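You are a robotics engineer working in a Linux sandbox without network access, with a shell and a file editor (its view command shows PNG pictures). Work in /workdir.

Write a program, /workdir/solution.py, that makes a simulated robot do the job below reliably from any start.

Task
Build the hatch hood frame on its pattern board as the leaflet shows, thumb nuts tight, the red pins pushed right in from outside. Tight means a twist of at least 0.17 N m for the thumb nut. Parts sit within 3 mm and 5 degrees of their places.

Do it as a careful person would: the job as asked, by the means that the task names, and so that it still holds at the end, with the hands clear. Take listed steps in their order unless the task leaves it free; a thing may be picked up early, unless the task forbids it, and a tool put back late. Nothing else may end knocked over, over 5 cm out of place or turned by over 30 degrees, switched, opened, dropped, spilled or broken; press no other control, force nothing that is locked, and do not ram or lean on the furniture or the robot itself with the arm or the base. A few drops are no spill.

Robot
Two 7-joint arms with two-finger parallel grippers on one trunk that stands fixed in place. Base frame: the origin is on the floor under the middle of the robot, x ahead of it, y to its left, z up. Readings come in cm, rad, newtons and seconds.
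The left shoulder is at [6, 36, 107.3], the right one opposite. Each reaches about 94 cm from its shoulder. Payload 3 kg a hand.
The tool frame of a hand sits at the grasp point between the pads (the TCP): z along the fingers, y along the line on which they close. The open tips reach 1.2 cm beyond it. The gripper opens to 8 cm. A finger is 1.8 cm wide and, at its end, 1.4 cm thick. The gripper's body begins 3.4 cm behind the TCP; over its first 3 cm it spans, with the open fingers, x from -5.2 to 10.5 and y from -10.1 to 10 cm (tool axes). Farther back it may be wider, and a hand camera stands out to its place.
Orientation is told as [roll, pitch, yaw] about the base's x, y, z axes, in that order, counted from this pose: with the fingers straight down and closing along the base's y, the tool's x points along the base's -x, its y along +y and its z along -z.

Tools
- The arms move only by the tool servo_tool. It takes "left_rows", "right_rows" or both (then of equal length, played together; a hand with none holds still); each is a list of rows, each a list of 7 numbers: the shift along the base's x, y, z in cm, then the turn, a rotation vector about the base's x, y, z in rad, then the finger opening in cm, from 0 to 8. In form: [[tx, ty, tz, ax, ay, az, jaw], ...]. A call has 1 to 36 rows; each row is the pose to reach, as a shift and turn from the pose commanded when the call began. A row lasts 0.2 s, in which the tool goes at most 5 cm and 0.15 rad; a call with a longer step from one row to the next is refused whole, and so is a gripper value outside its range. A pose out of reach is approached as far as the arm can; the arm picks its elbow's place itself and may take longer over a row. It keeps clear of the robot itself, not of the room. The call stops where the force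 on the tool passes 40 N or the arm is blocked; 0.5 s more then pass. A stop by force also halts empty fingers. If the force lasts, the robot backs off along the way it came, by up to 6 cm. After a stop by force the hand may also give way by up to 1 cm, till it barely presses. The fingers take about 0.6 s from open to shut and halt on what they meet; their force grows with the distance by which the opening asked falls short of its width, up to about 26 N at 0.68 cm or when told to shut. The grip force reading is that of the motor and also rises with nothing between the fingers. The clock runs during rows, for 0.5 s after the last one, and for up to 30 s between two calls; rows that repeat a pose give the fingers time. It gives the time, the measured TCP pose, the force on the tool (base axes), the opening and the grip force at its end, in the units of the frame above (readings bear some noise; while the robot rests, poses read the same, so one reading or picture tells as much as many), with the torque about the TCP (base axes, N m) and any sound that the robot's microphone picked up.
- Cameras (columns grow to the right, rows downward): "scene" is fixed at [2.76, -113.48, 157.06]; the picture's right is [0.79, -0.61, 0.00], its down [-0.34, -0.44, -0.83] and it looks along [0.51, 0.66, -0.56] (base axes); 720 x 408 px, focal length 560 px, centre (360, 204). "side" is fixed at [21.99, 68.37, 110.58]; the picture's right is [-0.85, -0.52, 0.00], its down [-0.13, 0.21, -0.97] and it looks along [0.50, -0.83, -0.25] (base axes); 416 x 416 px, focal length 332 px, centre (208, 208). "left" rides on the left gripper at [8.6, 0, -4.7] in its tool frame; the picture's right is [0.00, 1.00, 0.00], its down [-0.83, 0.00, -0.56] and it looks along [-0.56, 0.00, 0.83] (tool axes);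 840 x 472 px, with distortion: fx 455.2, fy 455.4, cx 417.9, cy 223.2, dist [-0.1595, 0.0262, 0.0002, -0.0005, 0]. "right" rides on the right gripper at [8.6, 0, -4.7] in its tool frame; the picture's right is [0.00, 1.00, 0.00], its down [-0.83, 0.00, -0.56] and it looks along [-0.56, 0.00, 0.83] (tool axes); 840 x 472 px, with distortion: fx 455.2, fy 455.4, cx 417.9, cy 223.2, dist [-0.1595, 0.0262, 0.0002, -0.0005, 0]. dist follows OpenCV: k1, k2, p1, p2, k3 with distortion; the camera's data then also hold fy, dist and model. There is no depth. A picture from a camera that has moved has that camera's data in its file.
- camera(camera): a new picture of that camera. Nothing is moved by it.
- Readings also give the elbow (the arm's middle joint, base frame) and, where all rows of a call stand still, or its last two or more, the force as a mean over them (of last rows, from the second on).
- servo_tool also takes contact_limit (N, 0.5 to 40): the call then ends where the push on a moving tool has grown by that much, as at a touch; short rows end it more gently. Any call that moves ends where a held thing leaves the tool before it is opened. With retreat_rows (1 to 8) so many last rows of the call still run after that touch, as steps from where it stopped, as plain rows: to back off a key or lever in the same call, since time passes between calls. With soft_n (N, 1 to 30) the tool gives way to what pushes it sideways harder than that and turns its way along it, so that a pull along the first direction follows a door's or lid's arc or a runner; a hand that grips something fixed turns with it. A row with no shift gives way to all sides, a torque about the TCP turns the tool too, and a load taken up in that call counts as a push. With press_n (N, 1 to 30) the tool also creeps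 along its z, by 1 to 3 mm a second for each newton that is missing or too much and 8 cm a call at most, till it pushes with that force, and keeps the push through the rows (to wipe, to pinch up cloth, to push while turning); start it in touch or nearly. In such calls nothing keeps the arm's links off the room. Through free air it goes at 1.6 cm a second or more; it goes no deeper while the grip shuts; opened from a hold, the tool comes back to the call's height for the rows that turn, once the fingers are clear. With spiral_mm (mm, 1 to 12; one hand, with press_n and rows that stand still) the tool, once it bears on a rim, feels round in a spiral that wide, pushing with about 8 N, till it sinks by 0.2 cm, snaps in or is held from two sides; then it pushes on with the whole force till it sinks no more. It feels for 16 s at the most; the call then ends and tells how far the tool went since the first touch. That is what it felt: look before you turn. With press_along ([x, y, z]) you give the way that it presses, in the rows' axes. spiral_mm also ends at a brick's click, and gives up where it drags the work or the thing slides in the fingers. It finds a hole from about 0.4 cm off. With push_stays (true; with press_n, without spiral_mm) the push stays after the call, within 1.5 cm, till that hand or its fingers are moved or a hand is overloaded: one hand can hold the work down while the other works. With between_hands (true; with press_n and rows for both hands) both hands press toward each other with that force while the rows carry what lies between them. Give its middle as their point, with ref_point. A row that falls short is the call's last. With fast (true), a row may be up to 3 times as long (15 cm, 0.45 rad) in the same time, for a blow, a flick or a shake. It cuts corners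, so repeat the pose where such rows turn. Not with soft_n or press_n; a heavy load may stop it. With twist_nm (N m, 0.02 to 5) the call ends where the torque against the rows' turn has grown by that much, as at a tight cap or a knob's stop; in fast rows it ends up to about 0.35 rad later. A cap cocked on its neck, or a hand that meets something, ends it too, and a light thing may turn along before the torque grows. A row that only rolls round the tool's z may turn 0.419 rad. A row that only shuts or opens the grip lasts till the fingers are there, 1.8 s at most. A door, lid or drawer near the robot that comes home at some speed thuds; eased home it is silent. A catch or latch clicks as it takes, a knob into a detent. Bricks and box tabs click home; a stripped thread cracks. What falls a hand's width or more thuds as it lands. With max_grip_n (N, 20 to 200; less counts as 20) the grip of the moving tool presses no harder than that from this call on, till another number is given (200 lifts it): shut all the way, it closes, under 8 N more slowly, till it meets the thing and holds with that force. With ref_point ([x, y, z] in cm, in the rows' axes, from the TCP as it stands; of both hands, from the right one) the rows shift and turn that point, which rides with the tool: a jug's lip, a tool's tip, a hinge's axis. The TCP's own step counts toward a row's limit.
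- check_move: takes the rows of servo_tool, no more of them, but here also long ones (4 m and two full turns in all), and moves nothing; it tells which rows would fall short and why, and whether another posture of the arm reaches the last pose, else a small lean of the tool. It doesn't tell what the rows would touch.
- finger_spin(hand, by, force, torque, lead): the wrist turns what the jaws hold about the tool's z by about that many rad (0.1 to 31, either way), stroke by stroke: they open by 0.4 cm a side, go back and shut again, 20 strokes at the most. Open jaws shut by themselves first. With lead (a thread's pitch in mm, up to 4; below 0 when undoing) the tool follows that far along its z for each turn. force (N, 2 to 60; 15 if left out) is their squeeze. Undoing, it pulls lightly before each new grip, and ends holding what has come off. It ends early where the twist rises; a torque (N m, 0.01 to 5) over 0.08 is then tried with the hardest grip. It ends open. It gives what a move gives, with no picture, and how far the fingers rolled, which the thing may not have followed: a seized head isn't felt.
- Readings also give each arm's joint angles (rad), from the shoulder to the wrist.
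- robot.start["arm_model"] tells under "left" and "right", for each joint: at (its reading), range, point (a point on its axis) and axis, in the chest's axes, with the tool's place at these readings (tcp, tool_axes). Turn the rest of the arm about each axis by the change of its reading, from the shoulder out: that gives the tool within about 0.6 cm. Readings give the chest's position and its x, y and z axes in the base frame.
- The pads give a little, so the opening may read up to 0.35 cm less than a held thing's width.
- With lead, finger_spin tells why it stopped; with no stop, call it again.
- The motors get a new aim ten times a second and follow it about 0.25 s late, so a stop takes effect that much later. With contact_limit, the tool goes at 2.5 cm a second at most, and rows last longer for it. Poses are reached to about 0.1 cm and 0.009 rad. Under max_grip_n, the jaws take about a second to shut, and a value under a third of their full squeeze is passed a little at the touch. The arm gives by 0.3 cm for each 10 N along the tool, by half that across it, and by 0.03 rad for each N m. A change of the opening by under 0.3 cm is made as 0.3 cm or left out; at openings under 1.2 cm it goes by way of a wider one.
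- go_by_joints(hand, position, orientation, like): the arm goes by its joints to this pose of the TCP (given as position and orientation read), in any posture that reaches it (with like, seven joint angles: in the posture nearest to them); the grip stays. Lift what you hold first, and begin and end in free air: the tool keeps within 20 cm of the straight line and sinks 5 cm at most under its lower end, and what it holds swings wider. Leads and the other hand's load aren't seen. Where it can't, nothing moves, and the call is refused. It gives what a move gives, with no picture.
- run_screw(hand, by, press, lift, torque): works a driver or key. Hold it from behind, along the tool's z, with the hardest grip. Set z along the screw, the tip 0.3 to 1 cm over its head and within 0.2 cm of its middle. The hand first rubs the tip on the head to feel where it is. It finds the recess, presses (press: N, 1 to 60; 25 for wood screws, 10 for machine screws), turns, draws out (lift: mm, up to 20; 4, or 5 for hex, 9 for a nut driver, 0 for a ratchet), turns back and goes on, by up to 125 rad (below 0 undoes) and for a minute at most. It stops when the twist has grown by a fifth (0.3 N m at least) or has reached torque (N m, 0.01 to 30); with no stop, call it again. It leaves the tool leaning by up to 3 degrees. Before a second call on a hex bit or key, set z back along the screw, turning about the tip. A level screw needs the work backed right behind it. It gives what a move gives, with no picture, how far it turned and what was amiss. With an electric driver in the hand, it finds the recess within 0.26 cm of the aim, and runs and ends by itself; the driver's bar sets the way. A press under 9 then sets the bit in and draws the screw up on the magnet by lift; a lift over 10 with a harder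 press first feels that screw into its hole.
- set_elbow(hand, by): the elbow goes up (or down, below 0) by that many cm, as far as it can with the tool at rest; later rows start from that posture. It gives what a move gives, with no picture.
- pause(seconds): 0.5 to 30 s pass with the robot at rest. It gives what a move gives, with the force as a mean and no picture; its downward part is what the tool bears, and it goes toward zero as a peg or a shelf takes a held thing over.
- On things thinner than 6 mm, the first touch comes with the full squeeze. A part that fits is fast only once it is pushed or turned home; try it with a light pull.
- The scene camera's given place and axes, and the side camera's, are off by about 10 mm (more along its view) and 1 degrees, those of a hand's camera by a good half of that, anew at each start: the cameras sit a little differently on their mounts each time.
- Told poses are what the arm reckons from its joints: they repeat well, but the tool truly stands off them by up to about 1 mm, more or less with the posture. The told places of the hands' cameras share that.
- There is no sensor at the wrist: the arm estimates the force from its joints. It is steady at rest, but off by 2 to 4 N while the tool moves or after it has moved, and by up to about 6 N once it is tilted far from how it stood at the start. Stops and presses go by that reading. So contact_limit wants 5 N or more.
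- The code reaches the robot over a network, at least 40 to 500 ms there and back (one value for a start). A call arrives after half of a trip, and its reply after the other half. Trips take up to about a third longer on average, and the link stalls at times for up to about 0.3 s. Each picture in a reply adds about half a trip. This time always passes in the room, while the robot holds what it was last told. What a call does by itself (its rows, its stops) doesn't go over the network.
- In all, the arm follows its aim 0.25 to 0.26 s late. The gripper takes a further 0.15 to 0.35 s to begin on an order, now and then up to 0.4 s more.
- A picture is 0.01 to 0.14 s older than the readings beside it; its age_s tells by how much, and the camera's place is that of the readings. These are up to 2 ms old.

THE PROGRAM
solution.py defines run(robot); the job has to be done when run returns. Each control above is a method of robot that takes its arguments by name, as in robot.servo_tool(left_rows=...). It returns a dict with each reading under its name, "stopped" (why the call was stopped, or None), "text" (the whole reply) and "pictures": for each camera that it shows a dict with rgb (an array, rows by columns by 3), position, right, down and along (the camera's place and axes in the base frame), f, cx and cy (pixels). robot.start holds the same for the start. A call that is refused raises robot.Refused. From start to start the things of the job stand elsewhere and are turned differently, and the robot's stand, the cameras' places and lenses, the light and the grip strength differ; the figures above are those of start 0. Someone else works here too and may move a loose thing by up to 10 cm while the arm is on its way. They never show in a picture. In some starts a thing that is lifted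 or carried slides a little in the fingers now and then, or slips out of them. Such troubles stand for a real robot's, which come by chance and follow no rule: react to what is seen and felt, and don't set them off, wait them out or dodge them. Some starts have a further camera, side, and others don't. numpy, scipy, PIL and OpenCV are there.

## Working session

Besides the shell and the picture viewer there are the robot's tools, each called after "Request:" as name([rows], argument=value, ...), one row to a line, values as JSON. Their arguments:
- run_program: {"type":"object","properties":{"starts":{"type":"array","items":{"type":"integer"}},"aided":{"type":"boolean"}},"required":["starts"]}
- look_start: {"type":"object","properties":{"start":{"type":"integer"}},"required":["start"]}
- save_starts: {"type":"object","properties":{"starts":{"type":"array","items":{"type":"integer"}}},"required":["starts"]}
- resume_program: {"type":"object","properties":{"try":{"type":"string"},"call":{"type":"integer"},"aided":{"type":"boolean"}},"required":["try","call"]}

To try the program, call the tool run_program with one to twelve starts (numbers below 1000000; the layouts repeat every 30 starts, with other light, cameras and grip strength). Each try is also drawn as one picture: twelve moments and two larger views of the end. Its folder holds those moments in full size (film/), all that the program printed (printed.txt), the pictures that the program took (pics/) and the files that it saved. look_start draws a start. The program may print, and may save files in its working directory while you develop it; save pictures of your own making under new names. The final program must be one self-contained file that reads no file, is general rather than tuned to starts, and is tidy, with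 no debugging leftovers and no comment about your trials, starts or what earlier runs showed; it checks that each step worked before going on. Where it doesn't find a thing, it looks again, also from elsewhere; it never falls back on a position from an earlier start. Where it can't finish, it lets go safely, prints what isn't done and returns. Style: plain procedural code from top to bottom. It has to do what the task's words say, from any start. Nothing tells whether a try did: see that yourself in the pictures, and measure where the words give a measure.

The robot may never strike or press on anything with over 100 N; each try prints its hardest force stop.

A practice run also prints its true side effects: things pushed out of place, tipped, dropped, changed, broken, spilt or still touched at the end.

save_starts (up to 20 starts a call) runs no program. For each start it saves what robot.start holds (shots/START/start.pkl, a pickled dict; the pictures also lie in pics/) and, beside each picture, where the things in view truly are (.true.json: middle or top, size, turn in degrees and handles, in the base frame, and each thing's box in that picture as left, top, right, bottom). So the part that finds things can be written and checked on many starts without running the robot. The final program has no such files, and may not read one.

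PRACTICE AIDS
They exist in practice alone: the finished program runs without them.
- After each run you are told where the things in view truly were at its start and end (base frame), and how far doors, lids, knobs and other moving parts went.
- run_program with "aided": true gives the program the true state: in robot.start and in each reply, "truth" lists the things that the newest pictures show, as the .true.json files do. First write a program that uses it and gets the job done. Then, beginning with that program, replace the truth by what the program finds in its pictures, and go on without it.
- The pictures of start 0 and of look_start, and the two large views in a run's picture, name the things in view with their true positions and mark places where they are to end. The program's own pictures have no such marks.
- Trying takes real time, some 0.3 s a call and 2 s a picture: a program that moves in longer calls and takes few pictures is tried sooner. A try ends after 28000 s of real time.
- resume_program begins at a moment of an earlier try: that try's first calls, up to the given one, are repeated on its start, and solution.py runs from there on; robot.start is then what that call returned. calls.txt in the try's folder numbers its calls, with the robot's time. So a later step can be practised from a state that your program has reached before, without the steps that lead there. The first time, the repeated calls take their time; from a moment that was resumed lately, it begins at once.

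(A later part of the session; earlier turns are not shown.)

View /workdir/tmp/m.png

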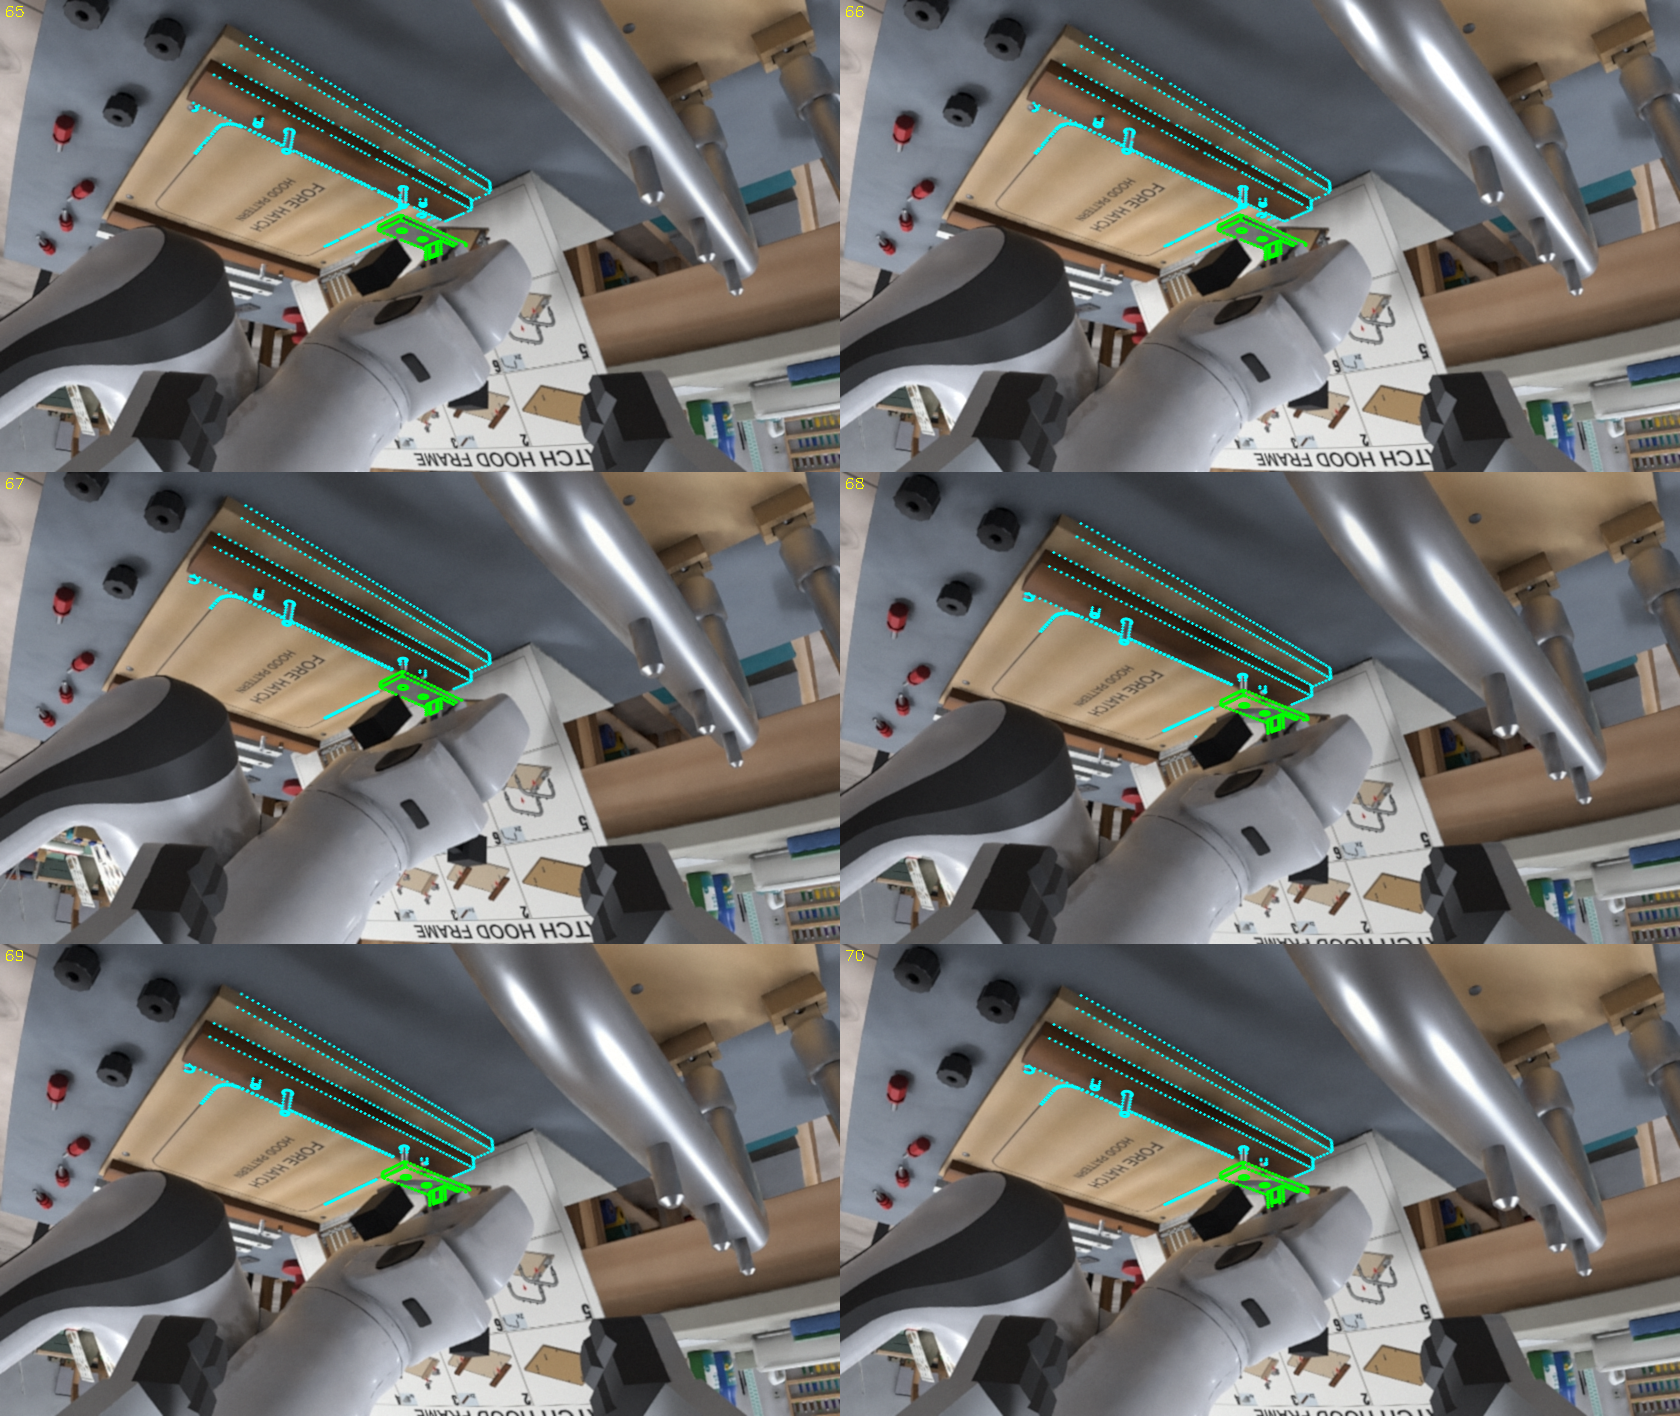

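```bash
cd /workdir && grep -H "=====plan mount" runs/0{15,16,20,30}_*/notes.txt | grep watched | cut -c1-230; echo; grep -H "=====plan mount 1 1" runs/0{15,16,30}_start{0,3,8,30,33,38}/notes.txt 2>/dev/null | cut -c1-230; grep -H "calibrate" runs/0{16,20,30}_*/notes.txt | awk '{print $1,$NF}' | tr '\n' ' '; grep -H "=====plan pad 0 -1.*False" runs/0{16,20,30}_*/notes.txt | sed 's/:.* to / /' | sort -u
```

```text
runs/015_start2/notes.txt: 103    255 p39 =====plan mount 1 1 right watched [ 4.77   0.     2.382  3.142 -0.8   -0.   ] from [ 83.224 -48.841  73.954  -1.418] to [81.453  2.061 76.396  0.     0.     0.007] False
runs/015_start4/notes.txt: 130    349 p45 =====plan mount 1 1 left watched [ 4.813  0.     2.398  3.142 -0.7   -0.   ] from [ 71.234 -10.918  75.213  -0.005] to [81.703  1.917 76.394  0.     0.    -0.008] False
runs/015_start4/notes.txt: 190    465 p62 =====plan mount -1 -1 right watched [ 5.488 -0.     2.385  3.142  0.5   -0.   ] from [ 92.355 -48.407  74.034  -2.475] to [ 69.871 -23.965  76.394   0.      0.      3.133] False
runs/015_start5/notes.txt: 103    239 p37 =====plan mount 1 1 right watched [ 4.77   0.     2.382  3.142 -0.8   -0.   ] from [ 55.503 -45.557  73.913  -1.876] to [81.548  1.972 76.293  0.     0.     0.005] False
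runs/015_start6/notes.txt: 102    217 p38 =====plan mount 1 1 right watched [ 4.77   0.     2.382  3.142 -0.8   -0.   ] from [ 67.817 -50.653  73.94   -1.945] to [81.574  1.886 76.34   0.     0.    -0.001] False
runs/016_start1/notes.txt: 176    398 p59 =====plan mount 1 1 left watched [ 4.813  0.     2.398  3.142 -0.7   -0.   ] from [57.263  9.35  73.932  1.585] to [81.542  2.151 76.332  0.     0.     0.005] False
runs/016_start1/notes.txt: 229    494 p73 =====plan mount -1 -1 right watched [ 5.434 -0.     2.356  3.142  0.4   -0.   ] from [ 92.15  -47.592  73.932  -2.74 ] to [ 70.043 -23.939  76.332   0.      0.     -3.136] False
runs/016_start10/notes.txt: 154    345 p56 =====plan mount 1 1 left watched [ 4.813  0.     2.398  3.142 -0.7   -0.   ] from [59.133 10.018 74.066  2.389] to [81.47   2.284 76.466  0.     0.     0.018] False
runs/016_start11/notes.txt: 153    334 p55 =====plan mount 1 1 left watched [ 4.813  0.     2.398  3.142 -0.7   -0.   ] from [59.069 10.024 73.959  2.38 ] to [81.39   2.136 76.359  0.     0.     0.013] False
runs/016_start12/notes.txt: 131    292 p42 =====plan mount 1 1 left watched [ 4.813  0.     2.398  3.142 -0.7   -0.   ] from [ 71.156 -11.198  75.209   0.003] to [81.762  1.871 76.409  0.     0.    -0.   ] False
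runs/016_start13/notes.txt: 104    221 p38 =====plan mount 1 1 right watched [ 4.77   0.     2.382  3.142 -0.8   -0.   ] from [ 65.129 -49.367  73.959   3.136] to [81.537  2.091 76.359  0.     0.     0.002] False
runs/016_start14/notes.txt: 122    271 p39 =====plan mount 1 1 left watched [ 4.813  0.     2.398  3.142 -0.7   -0.   ] from [59.156 10.189 74.055  2.374] to [81.427  2.221 76.455  0.     0.     0.009] False
runs/016_start14/notes.txt: 148    335 p44 =====plan mount 1 1 left watched [ 4.861  0.     2.399  3.142 -0.6   -0.   ] from [59.068 10.193 74.055  2.38 ] to [81.427  2.221 76.455  0.     0.     0.009] False
runs/016_start15/notes.txt: 116    256 p39 =====plan mount 1 1 left watched [ 4.813  0.     2.398  3.142 -0.7   -0.   ] from [ 71.125 -10.947  75.24   -0.009] to [81.69   2.01  76.44   0.     0.    -0.005] False
runs/016_start16/notes.txt: 119    250 p42 =====plan mount 1 1 left watched [ 4.813  0.     2.398  3.142 -0.7   -0.   ] from [59.257 10.221 73.919  2.372] to [81.668  2.146 76.319  0.     0.     0.005] False
runs/016_start16/notes.txt: 182    353 p59 =====plan mount -1 -1 right watched [ 5.488 -0.     2.385  3.142  0.5   -0.   ] from [ 91.966 -47.649  73.919  -2.394] to [ 70.103 -23.913  76.319   0.      0.     -3.137] False
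runs/016_start16/notes.txt: 200    396 p62 =====plan mount -1 -1 right watched [ 5.488 -0.     2.385  3.142  0.5   -0.   ] from [ 91.902 -47.655  73.919  -2.391] to [ 70.103 -23.913  76.319   0.      0.     -3.137] False
runs/016_start3/notes.txt: 111    212 p40 =====plan mount 1 1 right watched [ 4.813  0.     2.398  3.142 -0.7   -0.   ] from [ 67.617 -52.704  74.037  -2.616] to [81.641 -2.987 76.437  0.     0.    -0.007] False
runs/016_start7/notes.txt: 137    310 p42 =====plan mount 1 1 left watched [ 4.813  0.     2.398  3.142 -0.7   -0.   ] from [ 71.172 -11.036  75.168   0.004] to [81.673  2.014 76.368  0.     0.     0.001] False
runs/016_start7/notes.txt: 177    379 p52 =====plan mount -1 1 right watched [ 5.26  -0.     2.184  3.142  0.1   -0.   ] from [ 68.878 -47.529  73.968  -2.921] to [70.073  1.98  76.368  0.     0.    -3.141] False
runs/016_start7/notes.txt: 197    414 p58 =====plan mount -1 -1 right watched [4.912 0.    2.385 3.142 0.5   3.142] from [ 86.331 -49.94   73.968   0.081] to [ 70.141 -24.031  76.368   0.      0.     -3.141] False
runs/016_start7/notes.txt: 220    472 p63 =====plan mount -1 -1 right watched [4.912 0.    2.385 3.142 0.5   3.142] from [ 86.363 -49.939  73.968   0.083] to [ 70.141 -24.031  76.368   0.      0.     -3.141] False
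runs/016_start7/notes.txt: 240    526 p68 =====plan mount -1 -1 right watched [4.912 0.    2.385 3.142 0.5   3.142] from [ 86.314 -49.956  73.968   0.074] to [ 70.141 -24.031  76.368   0.      0.     -3.141] False
runs/016_start7/notes.txt: 260    581 p73 =====plan mount -1 -1 right watched [4.912 0.    2.385 3.142 0.5   3.142] from [ 86.374 -50.117  73.968   0.08 ] to [ 70.141 -24.031  76.368   0.      0.     -3.141] False
runs/016_start7/notes.txt: 281    636 p78 =====plan mount -1 -1 right watched [4.912 0.    2.385 3.142 0.5   3.142] from [ 86.345 -50.162  73.968   0.079] to [ 70.141 -24.031  76.368   0.      0.     -3.141] False
runs/016_start7/notes.txt: 305    696 p83 =====plan mount -1 -1 right watched [4.912 0.    2.385 3.142 0.5   3.142] from [ 86.448 -50.114  73.968   0.081] to [ 70.141 -24.031  76.368   0.      0.     -3.141] False
runs/016_start7/notes.txt: 326    750 p88 =====plan mount -1 -1 right watched [4.912 0.    2.385 3.142 0.5   3.142] from [ 86.489 -50.175  73.968   0.087] to [ 70.141 -24.031  76.368   0.      0.     -3.141] False
runs/016_start8/notes.txt: 107    232 p38 =====plan mount 1 1 right watched [ 4.813  0.     2.398  3.142 -0.7   -0.   ] from [ 62.344 -55.245  74.113  -2.036] to [81.55  -2.883 76.513  0.     0.     0.006] False
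runs/016_start9/notes.txt: 102    240 p37 =====plan mount 1 1 right watched [ 4.77   0.     2.382  3.142 -0.8   -0.   ] from [ 66.567 -51.447  74.047   2.445] to [81.585  2.065 76.447  0.     0.     0.002] False
runs/016_start9/notes.txt: 138    313 p46 =====plan mount -1 1 right watched [ 5.26  -0.     2.184  3.142  0.1   -0.   ] from [ 78.428 -55.954  74.047  -2.804] to [69.985  2.024 76.447  0.     0.    -3.139] False
runs/020_start17/notes.txt: 121    274 p43 =====plan mount 1 1 left watched [ 4.813  0.     2.398  3.142 -0.7   -0.   ] from [ 71.054 -10.806  75.27   -0.     -0.      0.001] to [81.623  2.209 76.47   0.     0.    -0.001] False
runs/020_start17/notes.txt: 167    371 p53 =====plan mount 1 1 left watched [ 4.813  0.     2.398  3.142 -0.7   -0.   ] from [ 71.037 -11.006  75.27    0.      0.      0.01 ] to [81.623  2.209 76.47   0.     0.    -0.001] False
runs/020_start17/notes.txt: 220    476 p65 =====plan mount 1 1 left watched [ 4.813  0.     2.398  3.142 -0.7   -0.   ] from [ 70.817 -11.292  75.27    0.      0.      0.023] to [81.623  2.209 76.47   0.     0.    -0.001] False
runs/020_start18/notes.txt: 121    258 p44 =====plan mount 1 1 left watched [ 4.813  0.     2.398  3.142 -0.7   -0.   ] from [ 71.092 -11.083  75.227   0.     -0.      0.004] to [81.596  2.071 76.427  0.     0.     0.001] False
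runs/020_start19/notes.txt: 115    259 p42 =====plan mount 1 1 left watched [ 4.813  0.     2.398  3.142 -0.7   -0.   ] from [60.03  12.012 73.97   0.    -0.     3.136] to [81.674  2.053 76.37   0.     0.    -0.   ] False
runs/020_start19/notes.txt: 141    340 p49 =====plan mount 1 1 left watched [ 4.813  0.     2.398  3.142 -0.7   -0.   ] from [59.293 10.184 73.97   0.     0.     2.356] to [81.674  2.053 76.37   0.     0.    -0.   ] False
runs/020_start20/notes.txt: 217    620 p77 =====plan mount 1 1 right watched [ 4.77   0.     2.382  3.142 -0.8   -0.   ] from [ 56.148 -50.848  73.903   0.      0.      0.897] to [81.568  1.824 76.303  0.     0.     0.002] False
runs/020_start21/notes.txt: 104    228 p40 =====plan mount 1 1 right watched [ 4.77   0.     2.382  3.142 -0.8   -0.   ] from [ 55.596 -45.659  74.04    0.      0.     -1.63 ] to [81.475  2.195 76.44   0.     0.     0.01 ] False
runs/020_start22/notes.txt: 115    277 p42 =====plan mount 1 1 left watched [ 4.813  0.     2.398  3.142 -0.7   -0.   ] from [ 71.29  -10.92   75.289   0.      0.     -0.011] to [81.772  1.916 76.489  0.     0.    -0.007] False
runs/020_start23/notes.txt: 145    352 p60 =====plan mount 1 1 right watched [ 4.77   0.     2.382  3.142 -0.8   -0.   ] from [ 64.725 -53.408  73.872   0.      0.     -2.312] to [81.646  1.823 76.272  0.     0.    -0.011] False
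runs/020_start24/notes.txt: 116    281 p43 =====plan mount 1 1 left watched [ 4.813  0.     2.398  3.142 -0.7   -0.   ] from [ 71.06  -11.031  75.221   0.      0.      0.007] to [81.49   1.988 76.421  0.     0.     0.002] False
runs/020_start25/notes.txt: 103    211 p40 =====plan mount 1 1 right watched [ 4.77   0.     2.382  3.142 -0.8   -0.   ] from [ 63.556 -55.898  73.938   0.      0.      1.527] to [81.542  2.084 76.338  0.     0.     0.003] False
runs/020_start25/notes.txt: 116    244 p45 =====plan mount 1 1 right watched [ 4.77   0.     2.382  3.142 -0.8   -0.   ] from [ 68.566 -53.22   73.938   0.      0.      1.534] to [81.542  2.084 76.338  0.     0.     0.003] False
runs/020_start26/notes.txt: 124    282 p45 =====plan mount 1 1 left watched [ 4.813  0.     2.398  3.142 -0.7   -0.   ] from [59.387  9.95  74.048  0.     0.     2.36 ] to [81.586  2.068 76.448  0.     0.    -0.   ] False
runs/030_start27/notes.txt: 100    273 p40 =====plan mount 1 1 right watched [ 4.77   0.     2.382  3.142 -0.8   -0.   ] from [ 62.577 -58.514  73.898   0.      0.      1.582] to [81.48   2.083 76.298  0.     0.     0.013] False
runs/030_start27/notes.txt: 133    404 p47 =====plan mount 1 1 left watched [ 4.813  0.     2.398  3.142 -0.7   -0.   ] from [73.708 -4.285 75.098  0.     0.    -1.549] to [81.48   2.083 76.298  0.     0.     0.013] False
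runs/030_start28/notes.txt: 102    260 p41 =====plan mount 1 1 right watched [ 4.77   0.     2.382  3.142 -0.8   -0.   ] from [ 73.745 -51.647  74.023   0.      0.      0.622] to [81.443  2.008 76.423  0.     0.     0.005] False
runs/030_start29/notes.txt: 114    293 p41 =====plan mount 1 1 left watched [ 4.813  0.     2.398  3.142 -0.7   -0.   ] from [59.273 10.093 73.89   0.     0.     2.363] to [81.594  1.983 76.29   0.     0.     0.009] False
runs/030_start30/notes.txt: 117    318 p45 =====plan mount 1 1 right watched [ 4.813  0.     2.398  3.142 -0.7   -0.   ] from [ 59.133 -52.876  74.124   0.      0.     -2.087] to [81.673 -2.958 76.524  0.     0.     0.004] False
runs/030_start31/notes.txt: 114    283 p41 =====plan mount 1 1 left watched [ 4.813  0.     2.398  3.142 -0.7   -0.   ] from [59.175 10.009 73.924  0.    -0.     2.366] to [81.575  1.977 76.324  0.     0.     0.006] False
runs/030_start33/notes.txt: 136    375 p56 =====plan mount 1 1 right watched [ 4.861  0.     2.399  3.142 -0.6   -0.   ] from [ 61.297 -62.307  74.086   0.      0.      2.983] to [81.623 -3.077 76.486  0.     0.    -0.001] False
runs/030_start34/notes.txt: 118    301 p44 =====plan mount 1 1 left watched [ 4.813  0.     2.398  3.142 -0.7   -0.   ] from [59.339 10.106 74.007  0.    -0.     2.347] to [81.683  2.039 76.407  0.     0.    -0.011] False
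runs/030_start35/notes.txt: 115    288 p41 =====plan mount 1 1 left watched [ 4.813  0.     2.398  3.142 -0.7   -0.   ] from [59.293 10.19  74.064  0.    -0.     2.354] to [81.657  2.004 76.464  0.     0.     0.006] False
runs/030_start36/notes.txt: 173    524 p66 =====plan mount 1 1 left watched [ 4.813  0.     2.398  3.142 -0.7   -0.   ] from [73.872 -4.403 75.118  0.     0.    -1.588] to [81.67   1.902 76.318  0.     0.    -0.013] False
runs/030_start37/notes.txt: 124    289 p44 =====plan mount 1 1 left watched [ 4.813  0.     2.398  3.142 -0.7   -0.   ] from [ 71.015 -10.605  75.3    -0.     -0.     -0.016] to [81.679  2.238 76.5    0.     0.    -0.019] False
runs/030_start37/notes.txt: 149    372 p49 =====plan mount 1 1 left watched [ 4.813  0.     2.398  3.142 -0.7   -0.   ] from [73.014 -7.811 75.3    0.     0.     0.028] to [81.679  2.238 76.5    0.     0.    -0.019] False
runs/030_start37/notes.txt: 171    454 p54 =====plan mount 1 1 left watched [ 4.813  0.     2.398  3.142 -0.7   -0.   ] from [75.503 -4.752 75.3    0.     0.     0.207] to [81.679  2.238 76.5    0.     0.    -0.019] False
runs/030_start38/notes.txt: 157    406 p63 =====plan mount 1 1 right watched [ 4.813  0.     2.398  3.142 -0.7   -0.   ] from [ 62.184 -55.416  73.889   0.      0.     -2.035] to [81.504 -2.801 76.289  0.     0.     0.015] False
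runs/030_start38/notes.txt: 207    517 p75 =====plan mount 1 1 right watched [ 4.813  0.     2.398  3.142 -0.7   -0.   ] from [ 62.353 -55.133  73.889   0.      0.     -2.023] to [81.504 -2.801 76.289  0.     0.     0.015] False
runs/030_start38/notes.txt: 255    613 p87 =====plan mount 1 1 right watched [ 4.813  0.     2.398  3.142 -0.7   -0.   ] from [ 62.402 -54.784  73.889   0.      0.     -2.019] to [81.504 -2.801 76.289  0.     0.     0.015] False

runs/016_start3/notes.txt: 111    212 p40 =====plan mount 1 1 right watched [ 4.813  0.     2.398  3.142 -0.7   -0.   ] from [ 67.617 -52.704  74.037  -2.616] to [81.641 -2.987 76.437  0.     0.    -0.007] False
runs/016_start8/notes.txt: 107    232 p38 =====plan mount 1 1 right watched [ 4.813  0.     2.398  3.142 -0.7   -0.   ] from [ 62.344 -55.245  74.113  -2.036] to [81.55  -2.883 76.513  0.     0.     0.006] False
runs/030_start30/notes.txt: 117    318 p45 =====plan mount 1 1 right watched [ 4.813  0.     2.398  3.142 -0.7   -0.   ] from [ 59.133 -52.876  74.124   0.      0.     -2.087] to [81.673 -2.958 76.524  0.     0.     0.004] False
runs/030_start33/notes.txt: 136    375 p56 =====plan mount 1 1 right watched [ 4.861  0.     2.399  3.142 -0.6   -0.   ] from [ 61.297 -62.307  74.086   0.      0.      2.983] to [81.623 -3.077 76.486  0.     0.    -0.001] False
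runs/030_start38/notes.txt: 157    406 p63 =====plan mount 1 1 right watched [ 4.813  0.     2.398  3.142 -0.7   -0.   ] from [ 62.184 -55.416  73.889   0.      0.     -2.035] to [81.504 -2.801 76.289  0.     0.     0.015] False
runs/030_start38/notes.txt: 207    517 p75 =====plan mount 1 1 right watched [ 4.813  0.     2.398  3.142 -0.7   -0.   ] from [ 62.353 -55.133  73.889   0.      0.     -2.023] to [81.504 -2.801 76.289  0.     0.     0.015] False
runs/030_start38/notes.txt: 255    613 p87 =====plan mount 1 1 right watched [ 4.813  0.     2.398  3.142 -0.7   -0.   ] from [ 62.402 -54.784  73.889   0.      0.     -2.019] to [81.504 -2.801 76.289  0.     0.     0.015] False
runs/030_start38/notes.txt: 301    706 p98 =====plan mount 1 1 right fit [5.14  0.    2.184 3.142 0.1   3.142] from [ 62.427 -54.748  73.889   0.      0.     -2.012] to [ 64.378 -57.964  73.889   0.      0.      2.37 ] True
runs/030_start38/notes.txt: 314    745 p100 =====plan mount 1 1 right fit [ 5.26   0.     2.184  3.142 -0.1    3.142] from [ 64.536 -57.914  73.889   0.      0.      2.375] to [ 64.378 -57.964  73.889   0.      0.      2.37 ] True
runs/030_start38/notes.txt: 327    767 p102 =====plan mount 1 1 right fit [5.14  0.    2.184 3.142 0.1   3.142] from [ 64.419 -57.862  73.889   0.     -0.      2.38 ] to [ 59.419 -57.862  73.889   0.     -0.      2.38 ] True
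runs/030_start38/notes.txt: 339    788 p104 =====plan mount 1 1 right fit [5.14  0.    2.184 3.142 0.1   3.142] from [ 59.456 -57.748  73.889  -0.     -0.      2.394] to [ 64.378 -57.964  73.889   0.      0.      2.37 ] True
runs/030_start38/notes.txt: 351    810 p106 =====plan mount 1 1 right fit [5.2   0.    2.1   3.142 0.    3.142] from [ 64.413 -57.985  73.889   0.      0.      2.382] to [ 59.413 -57.985  73.889   0.      0.      2.382] True
runs/030_start38/notes.txt: 363    830 p108 =====plan mount 1 1 right fit [5.2   0.    2.1   3.142 0.    3.142] from [ 59.503 -57.92   73.889   0.      0.      2.394] to [ 64.378 -57.964  73.889   0.      0.      2.37 ] True
runs/030_start38/notes.txt: 376    853 p110 =====plan mount 1 1 right fit [5.14  0.    2.184 3.142 0.1   3.142] from [ 64.55  -57.942  73.889   0.      0.      2.38 ] to [ 59.55  -57.942  73.889   0.      0.      2.38 ] True
runs/030_start38/notes.txt: 388    874 p112 =====plan mount 1 1 right fit [5.14  0.    2.184 3.142 0.1   3.142] from [ 59.582 -57.901  73.889   0.      0.      2.39 ] to [ 64.378 -57.964  73.889   0.      0.      2.37 ] True
runs/030_start38/notes.txt: 400    894 p114 =====plan mount 1 1 right fit [5.2   0.    2.1   3.142 0.    3.142] from [ 64.45  -58.004  73.889   0.      0.      2.382] to [ 59.45  -58.004  73.889   0.      0.      2.382] True
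runs/030_start38/notes.txt: 412    914 p116 =====plan mount 1 1 right fit [5.2   0.    2.1   3.142 0.    3.142] from [ 59.517 -58.014  73.889   0.      0.      2.394] to [ 64.378 -57.964  73.889   0.      0.      2.37 ] True
runs/016_start1/notes.txt: 0.568 runs/016_start10/notes.txt: 0.643 runs/016_start11/notes.txt: 0.673 runs/016_start12/notes.txt: 0.655 runs/016_start13/notes.txt: 0.692 runs/016_start14/notes.txt: 0.664 runs/016_start15/notes.txt: 0.759 runs/016_start16/notes.txt: 0.668 runs/016_start3/notes.txt: 0.659 runs/016_start7/notes.txt: 0.711 runs/016_start8/notes.txt: 0.665 runs/016_start9/notes.txt: 0.715 runs/020_start17/notes.txt: 0.629 runs/020_start18/notes.txt: 0.705 runs/020_start19/notes.txt: 0.719 runs/020_start20/notes.txt: 0.662 runs/020_start21/notes.txt: 0.706 runs/020_start22/notes.txt: 0.725 runs/020_start23/notes.txt: 0.715 runs/020_start24/notes.txt: 0.678 runs/020_start25/notes.txt: 0.718 runs/020_start26/notes.txt: 0.708 runs/030_start27/notes.txt: 0.625 runs/030_start28/notes.txt: 0.718 runs/030_start29/notes.txt: 0.75 runs/030_start30/notes.txt: 0.645 runs/030_start31/notes.txt: 0.729 runs/030_start32/notes.txt: 0.705 runs/030_start33/notes.txt: 0.706 runs/030_start34/notes.txt: 0.722 runs/030_start35/notes.txt: 0.665 runs/030_start36/notes.txt: 0.725 runs/030_start37/notes.txt: 0.59 runs/030_start38/notes.txt: 0.68 runs/016_start1/notes.txt [ 75.881 -23.848  75.132   0.      0.      0.005] False
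runs/016_start10/notes.txt [ 76.134 -23.84   75.266   0.      0.      0.018] False
runs/016_start11/notes.txt [ 75.957 -23.96   75.159   0.      0.      0.013] False
runs/016_start12/notes.txt [ 75.875 -24.116  75.209   0.      0.     -0.   ] False
runs/016_start13/notes.txt [ 75.766 -23.982  75.159   0.      0.      0.002] False
runs/016_start14/notes.txt [ 75.926 -23.844  75.255   0.      0.      0.009] False
runs/016_start15/notes.txt [ 75.741 -24.023  75.24    0.      0.     -0.005] False
runs/016_start16/notes.txt [ 75.944 -23.908  75.119   0.      0.      0.005] False
runs/016_start3/notes.txt [ 75.662 -28.958  75.237   0.      0.     -0.007] False
runs/016_start7/notes.txt [ 75.906 -23.997  75.168   0.      0.      0.001] False
runs/016_start8/notes.txt [ 75.902 -28.906  75.313   0.      0.      0.006] False
runs/016_start9/notes.txt [ 75.876 -23.948  75.247   0.      0.      0.002] False
runs/020_start17/notes.txt [ 75.786 -23.843  75.27    0.      0.     -0.001] False
runs/020_start18/notes.txt [ 75.793 -23.97   75.227   0.      0.      0.001] False
runs/020_start19/notes.txt [ 75.846 -23.941  75.17    0.      0.     -0.   ] False
runs/020_start20/notes.txt [ 75.892 -24.157  75.103   0.      0.      0.002] False
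runs/020_start20/notes.txt [ 75.892 -24.157  75.103   0.      0.     -3.14 ] False
runs/020_start21/notes.txt [ 75.921 -23.921  75.24    0.      0.      0.01 ] False
runs/020_start22/notes.txt [ 75.772 -24.044  75.289   0.      0.     -0.007] False
runs/020_start23/notes.txt [ 75.601 -24.094  75.072   0.      0.      3.131] False
runs/020_start23/notes.txt [ 75.601 -24.094  75.072   0.      0.     -0.011] False
runs/020_start24/notes.txt [ 75.765 -24.008  75.221   0.      0.      0.002] False
runs/020_start25/notes.txt [ 75.789 -23.94   75.138   0.      0.      0.003] False
runs/020_start26/notes.txt [ 75.807 -23.961  75.248   0.      0.     -0.   ] False
runs/030_start27/notes.txt [ 75.958 -23.972  75.098   0.      0.      0.01 ] False
runs/030_start28/notes.txt [ 75.836 -24.034  75.223   0.      0.      0.004] False
runs/030_start29/notes.txt [ 75.802 -24.011  75.09    0.      0.      0.002] False
runs/030_start30/notes.txt [ 75.825 -28.926  75.324   0.      0.     -0.003] False
runs/030_start31/notes.txt [ 75.805 -24.035  75.124   0.      0.      0.002] False
runs/030_start32/notes.txt [ 75.941 -23.97   75.268   0.      0.      0.007] False
runs/030_start33/notes.txt [ 75.681 -29.028  75.286   0.      0.     -0.007] False
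runs/030_start34/notes.txt [ 75.689 -23.982  75.207   0.      0.     -0.005] False
runs/030_start35/notes.txt [ 75.803 -23.975  75.264   0.      0.     -0.001] False
runs/030_start36/notes.txt [ 75.572 -24.058  75.118   0.      0.     -0.012] False
runs/030_start37/notes.txt [ 75.689 -23.814  75.3     0.      0.     -0.006] False
runs/030_start38/notes.txt [ 76.071 -28.892  75.089   0.      0.      0.014] False
runs/030_start38/notes.txt [ 76.071 -28.892  75.089   0.      0.     -3.128] False
```

```bash
cd /workdir && echo == 36;  awk '/STATE s5$/{f=1} f' runs/030_start36/notes.txt | grep -vE 'cand|anchor' | cut -c1-210 | head -90; echo == 33;  awk '/STATE s5$/{f=1} f' runs/030_start33/notes.txt | grep -vE 'cand|anchor' | cut -c1-210 | head -50
```

```text
== 36
 349    951 p123 STATE s5
 349    951 p123 =====plan mount -1 -1 right fit [ 5.434  0.     2.356  3.142 -0.4    3.142] from [ 93.369 -50.     73.918   0.      0.     -3.094] to [ 69.784 -24.022  76.318   0.      0.      3.123] False
 352    968 p124 measure mount 0.671 377 [-0.03  -0.074  0.017  0.     0.    -0.001] near 0.67 far 0.67 colour 1.00
 354    972 p124 feel False -0.015 [-0.2 -0.8  0.2]
 355    974 p124 shut 1.92 22.4 [-0.4 -0.6  0.4]
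 358    981 p125 measure mount 0.147 292 [ 0.03  -0.282 -0.053 -0.031  0.007  0.002] near 0.15 far 0.17 colour 0.33
 359    981 p126 measure mount 0.145 271 [ 0.307 -0.23   0.023 -0.013 -0.015 -0.   ] near 0.14 far 0.16 colour 0.33
 359    981 p126 TROUBLE the mount has slipped
 359    981 p126 truth [84.3, -24.0, 78.0]/-90.0 [84.3, 2.0, 78.0]/-89.0 [67.3, 2.0, 78.0]/90.0 [67.2, -24.0, 81.8]/89.0
 359    981 p126 STATE t980
 361    989 p126 feel False 0.242 [ 2.4 -1.9  4.1]
 373   1019 p130 found mount 0.614 [ 93.418 -49.992  73.883  -0.01    0.006  -3.102]
 373   1019 p130 neighbour batten 0.791 [ 70.635 -45.692  73.918   0.      0.     -0.028] [ 70.603 -45.57   74.015   0.002   0.005  -0.029]
 373   1019 p130 =====plan mount -1 -1 right fit [ 5.434  0.     2.356  3.142 -0.4    3.142] from [ 93.413 -50.002  73.918   0.      0.     -3.102] to [ 69.784 -24.022  76.318   0.      0.      3.123] False
 375   1026 p131 measure mount 0.649 379 [-0.028  0.04   0.018  0.     0.    -0.003] near 0.65 far 0.65 colour 1.00
 377   1031 p131 feel False -0.074 [ 1.  -1.8  1. ]
 378   1033 p131 shut 1.92 21.9 [ 1.6 -1.6  0.3]
 381   1039 p132 measure mount 0.128 268 [ 0.324 -0.25   0.06  -0.023 -0.007  0.008] near 0.13 far 0.15 colour 0.33
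 382   1039 p133 measure mount 0.124 268 [ 0.296 -0.253  0.089 -0.018 -0.004  0.012] near 0.12 far 0.15 colour 0.33
 382   1039 p133 TROUBLE the mount has slipped
 382   1039 p133 truth [84.3, -24.0, 78.0]/-90.0 [84.3, 2.0, 78.0]/-89.0 [67.3, 2.0, 78.0]/90.0 [67.2, -24.0, 81.8]/89.0
 382   1039 p133 STATE t1039
 384   1048 p133 feel False 0.173 [ 2.1 -1.   3.5]
 395   1092 p137 found mount 0.604 [ 93.532 -50.121  73.899  -0.013   0.003  -3.116]
 395   1092 p137 neighbour batten 0.775 [ 70.606 -45.572  73.918   0.      0.     -0.029] [ 70.606 -45.577  74.048   0.007   0.006  -0.028]
 395   1092 p137 =====plan mount -1 -1 right fit [ 5.434  0.     2.356  3.142 -0.4    3.142] from [ 93.529 -50.134  73.918   0.      0.     -3.116] to [ 69.784 -24.022  76.318   0.      0.      3.123] False
 397   1101 p138 measure mount 0.654 378 [-0.024  0.045  0.009  0.     0.    -0.001] near 0.65 far 0.65 colour 1.00
 399   1105 p138 feel False -0.017 [-0.2 -1.4  0.5]
 400   1107 p138 shut 1.92 22.3 [ 0.9 -0.9  0.1]
 403   1114 p139 measure mount 0.147 270 [ 0.372 -0.21  -0.046 -0.021 -0.021 -0.003] near 0.15 far 0.16 colour 0.33
 404   1114 p140 measure mount 0.14 269 [ 0.355 -0.191 -0.017 -0.019 -0.016 -0.001] near 0.14 far 0.14 colour 0.33
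 404   1114 p140 TROUBLE the mount has slipped
 404   1114 p140 truth [84.3, -24.0, 78.0]/-90.0 [84.3, 2.0, 78.0]/-89.0 [67.3, 2.0, 78.0]/90.0 [67.3, -24.0, 81.8]/89.0
 404   1114 p140 STATE t1113
 406   1122 p140 feel False 0.171 [1.  0.3 2.1]
 417   1150 p144 found mount 0.643 [ 93.591 -50.247  73.871  -0.001   0.     -3.124]
 417   1150 p144 neighbour batten 0.788 [ 70.609 -45.58   73.918   0.      0.     -0.028] [ 70.584 -45.574  74.03    0.002   0.006  -0.028]
 417   1150 p144 =====plan mount -1 -1 right drag [ 5.44  -0.102  2.772  3.142 -0.45   2.742] from [ 93.591 -50.248  73.918   0.      0.     -3.124] to [ 84.591 -55.248  73.918   0.      0.     -3.124] True
 419   1160 p145 measure mount 0.705 371 [-0.024  0.081  0.002  0.     0.     0.001] near 0.71 far 0.70 colour 1.00
 421   1164 p145 feel False -0.082 [ 0.  -1.3 -0.4]
 422   1166 p145 shut 1.92 22.0 [-0.6 -0.5 -0.2]
 423   1172 p145 feel False 0.02 [ 1.8 -1.4 -0.8]
 426   1175 p146 measure mount 0.701 351 [ 0.214  2.215  0.007  0.     0.    -0.403] near 0.13 far 0.70 colour 1.00
 426   1175 p146 =====plan mount -1 -1 right fit [ 5.26   0.     2.184  3.142 -0.1    3.142] from [ 84.416 -57.467  73.918   0.      0.      2.757] to [ 69.784 -24.022  76.318   0.      0.      3.123] False
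 428   1179 p147 measure mount 0.617 392 [ 0.012 -0.002  0.039  0.     0.    -0.001] near 0.62 far 0.62 colour 1.00
 430   1183 p147 feel False -0.071 [-0.2 -1.4  1.4]
 431   1185 p147 shut 1.92 22.3 [-0.4 -1.5  1. ]
 435   1193 p148 measure mount 0.157 291 [ 0.086 -0.301  0.191 -0.009  0.015  0.007] near 0.16 far 0.17 colour 0.33
 436   1193 p149 measure mount 0.156 304 [ 0.13  -0.332  0.015 -0.013  0.005  0.007] near 0.16 far 0.16 colour 0.33
 436   1193 p149 TROUBLE the mount has slipped
 436   1193 p149 truth [84.3, -24.0, 78.0]/-90.0 [84.3, 2.0, 78.0]/-89.0 [67.3, 2.0, 78.0]/90.0 [67.1, -24.0, 81.8]/89.0
 436   1193 p149 STATE t1193
 438   1202 p149 feel False 0.163 [-0.9  0.   4.6]
 449   1229 p153 found mount 0.661 [ 84.402 -57.474  73.911  -0.      0.002   2.748]
 449   1229 p153 =====plan mount -1 -1 right fit [ 5.26   0.     2.184  3.142 -0.1    3.142] from [ 84.399 -57.474  73.918   0.      0.      2.748] to [ 69.784 -24.022  76.318   0.      0.      3.123] False
 451   1238 p154 measure mount 0.603 391 [-0.045  0.075  0.011  0.     0.    -0.007] near 0.60 far 0.60 colour 1.00
 453   1242 p154 feel False -0.022 [-0.1 -0.8  0.9]
 454   1244 p154 shut 1.92 21.4 [-1.  -0.6  1. ]
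 457   1251 p155 measure mount 0.156 300 [ 0.126 -0.333  0.016 -0.01  -0.005  0.007] near 0.16 far 0.17 colour 0.33
 458   1251 p156 measure mount 0.137 309 [ 0.052 -0.282 -0.092 -0.018 -0.013 -0.007] near 0.14 far 0.16 colour 0.33
 458   1251 p156 TROUBLE the mount has slipped
 458   1251 p156 truth [84.3, -24.0, 78.0]/-90.0 [84.3, 2.0, 78.0]/-89.0 [67.3, 2.0, 78.0]/90.0 [67.2, -24.0, 81.8]/89.0
 458   1251 p156 STATE t1250
 460   1259 p156 feel False 0.235 [ 0.  -1.3  4.4]
 472   1287 p160 found mount 0.662 [ 84.417 -57.624  73.909  -0.001   0.002   2.73 ]
 472   1287 p160 =====plan mount -1 -1 right fit [ 5.26   0.     2.184  3.142 -0.1    3.142] from [ 84.414 -57.625  73.918   0.      0.      2.73 ] to [ 69.784 -24.022  76.318   0.      0.      3.123] False
 474   1295 p161 measure mount 0.603 391 [-0.039  0.075  0.032  0.     0.    -0.001] near 0.60 far 0.60 colour 1.00
 476   1300 p161 feel False 0.012 [0.3 0.  1.5]
 477   1301 p161 shut 1.92 22.3 [ 0.8 -0.4  0.4]
 480   1308 p162 measure mount 0.15 301 [-0.011 -0.347  0.237 -0.022  0.034  0.009] near 0.15 far 0.15 colour 0.33
 481   1308 p163 measure mount 0.166 294 [ 0.108 -0.33   0.369 -0.009  0.031  0.006] near 0.17 far 0.15 colour 0.33
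 481   1308 p163 TROUBLE the mount has slipped
 481   1308 p163 truth [84.3, -24.0, 78.0]/-90.0 [84.3, 2.0, 78.0]/-89.0 [67.3, 2.0, 78.0]/90.0 [67.1, -24.0, 81.9]/89.0
 481   1308 p163 STATE t1308
 483   1317 p163 feel False 0.162 [ 0.4 -0.8  3.4]
 494   1345 p167 found mount 0.651 [ 84.403 -57.764  73.911  -0.004   0.003   2.724]
 494   1345 p167 =====plan mount -1 -1 right shift [ 5.2   -0.     2.5   -3.142  0.    -1.571] from [ 84.399 -57.766  73.918   0.      0.      2.724] to [ 63.962 -50.926  73.918   0.      0.      3.13 ] True
 497   1361 p168 measure mount 0.734 268 [-0.084 -0.012  0.015  0.     0.    -0.001] near 0.73 far 0.73 colour 1.00
 499   1366 p168 feel False -0.038 [-0.3 -1.3 -0.4]
 500   1368 p168 shut 2.81 22.4 [-0.9 -0.5  0.9]
 503   1373 p168 !! servo_tool stopped in row 7 (right hand): the force on the tool changed by as much as was asked; the commanded pose now l []
 503   1375 p168 feel True 0.182 [ 0.4 -0.9  0.9]
 504   1376 p168 feel False 0.182 [ 0.4 -0.8  3.4]
 507   1380 p169 measure mount 0.723 267 [-0.07   0.104  0.155  0.     0.    -0.011] near 0.72 far 0.72 colour 1.00
 507   1380 p169 =====plan mount -1 -1 right fit [5.081 0.    2.255 3.142 0.2   3.142] from [ 64.03  -51.031  73.918   0.      0.      3.119] to [ 69.784 -24.022  76.318   0.      0.      3.123] False
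 511   1394 p170 measure mount 0.653 388 [ 0.027  0.053  0.018  0.     0.    -0.005] near 0.65 far 0.65 colour 1.00
 513   1399 p170 feel False 0.005 [ 0.8 -1.2  1.4]
 514   1401 p170 shut 1.92 21.9 [ 1.  -0.8  1.2]
 517   1408 p171 measure mount 0.144 314 [-0.215 -0.001 -0.359 -0.001 -0.003  0.002] near 0.14 far 0.18 colour 0.33
 518   1408 p172 measure mount 0.171 284 [ 0.277  0.59  -0.224  0.01  -0.006 -0.008] near 0.17 far 0.17 colour 0.33
== 33
 218    598 p79 STATE s5
 218    598 p79 =====plan mount -1 -1 right shift [5.2   0.    2.5   3.142 0.    1.571] from [ 67.675 -52.824  74.086   0.      0.     -2.62 ] to [ 63.401 -57.857  74.086   0.      0.      2.35 ] True
 220    609 p80 measure mount 0.666 270 [ 0.025 -0.055  0.033  0.     0.     0.003] near 0.67 far 0.66 colour 1.00
 222    614 p80 feel False 0.024 [-0.4  1.4 -0.6]
 223    616 p80 shut 2.8 35.6 [ 0.1  1.3 -0.5]
 226    623 p80 feel False 0.234 [-0.2  0.3  3.6]
 230    628 p81 measure mount 0.738 270 [ 0.051 -0.025  0.017  0.     0.    -0.002] near 0.74 far 0.74 colour 1.00
 230    628 p81 =====plan mount -1 -1 right fit [ 5.26   0.     2.184  3.142 -0.1    3.142] from [ 63.382 -57.803  74.086   0.      0.      2.348] to [ 69.9   -28.962  76.486   0.      0.     -3.137] False
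 232    634 p82 measure mount 0.583 390 [-0.007  0.022  0.024  0.     0.     0.006] near 0.58 far 0.58 colour 1.00
 234    639 p82 feel False -0.034 [ 0.9 -0.3 -0.2]
 235    640 p82 shut 1.92 35.3 [-0.3  0.5  2.8]
 237    642 p82 !! servo_tool stopped in row 14 (right hand): the held thing left the tool; the commanded pose is now the measured one []
 237    646 p82 TROUBLE the right hand was stopped on its way
 237    646 p82 truth [84.3, -29.0, 78.0]/-90.0 [84.3, -3.0, 78.0]/-90.0 [66.9, -34.4, 76.2]/90.0 [67.3, -3.0, 78.0]/90.0
 237    646 p82 STATE t646
 248    694 p86 found mount 0.231 [ 69.701 -35.277  78.097   1.711   0.361  -3.031]
 293    887 p107 found mount 0.25 [ 93.361 -10.313  77.1     0.312  -0.425   1.831]
 293    887 p107 TROUBLE a mount was lost
 293    887 p107 truth [84.3, -29.0, 78.0]/-90.0 [84.3, -3.0, 78.0]/-90.0 [67.0, -34.5, 76.2]/90.0 [67.3, -3.0, 78.0]/90.0
 293    887 p107 STATE t886
 302    963 p111 found mount 0.253 [ 69.555 -36.038  78.939   1.559   0.606   3.12 ]
 310   1041 p115 found mount 0.324 [ 91.484 -28.175  76.702   0.03   -0.492   3.082]
 352   1190 p134 found mount 0.266 [ 70.554 -36.842  77.598   0.146   0.488  -3.098]
 352   1190 p134 TROUBLE a mount was lost
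 352   1190 p134 truth [84.3, -29.0, 78.0]/-90.0 [84.3, -3.0, 78.0]/-90.0 [67.0, -34.5, 76.2]/90.0 [67.3, -3.0, 78.0]/90.0
 352   1190 p134 STATE t1189
 360   1256 p138 found mount 0.337 [ 72.328 -35.593  76.311   1.617  -0.3     3.112]
 369   1337 p142 found mount 0.299 [ 86.055 -28.571  77.695   0.016  -0.583   0.047]
 405   1437 p159 TROUBLE a mount was lost
 405   1437 p159 truth [84.3, -29.0, 78.0]/-90.0 [84.3, -3.0, 78.0]/-90.0 [67.0, -34.5, 76.2]/90.0 [67.3, -3.0, 78.0]/90.0
 405   1437 p159 STATE t1436
 405   1437 p159 CRASH Traceback (most recent call last):
  File "solution.py", line 2072, in real_run
    build(*step)
    ~~~~~^^^^^^^
  File "solution.py", line 2049, in build
    raise Trouble(f"no way was found to fit a {kind}")
<run_path>.Trouble: no way was found to fit a mount

 405   1437 p159 STATE crash
 406   1474 p159 cpu {'OPENBLAS_NUM_THREADS': '1', 'OMP_NUM_THREADS': '1'} 2 856.646 MB 330
```

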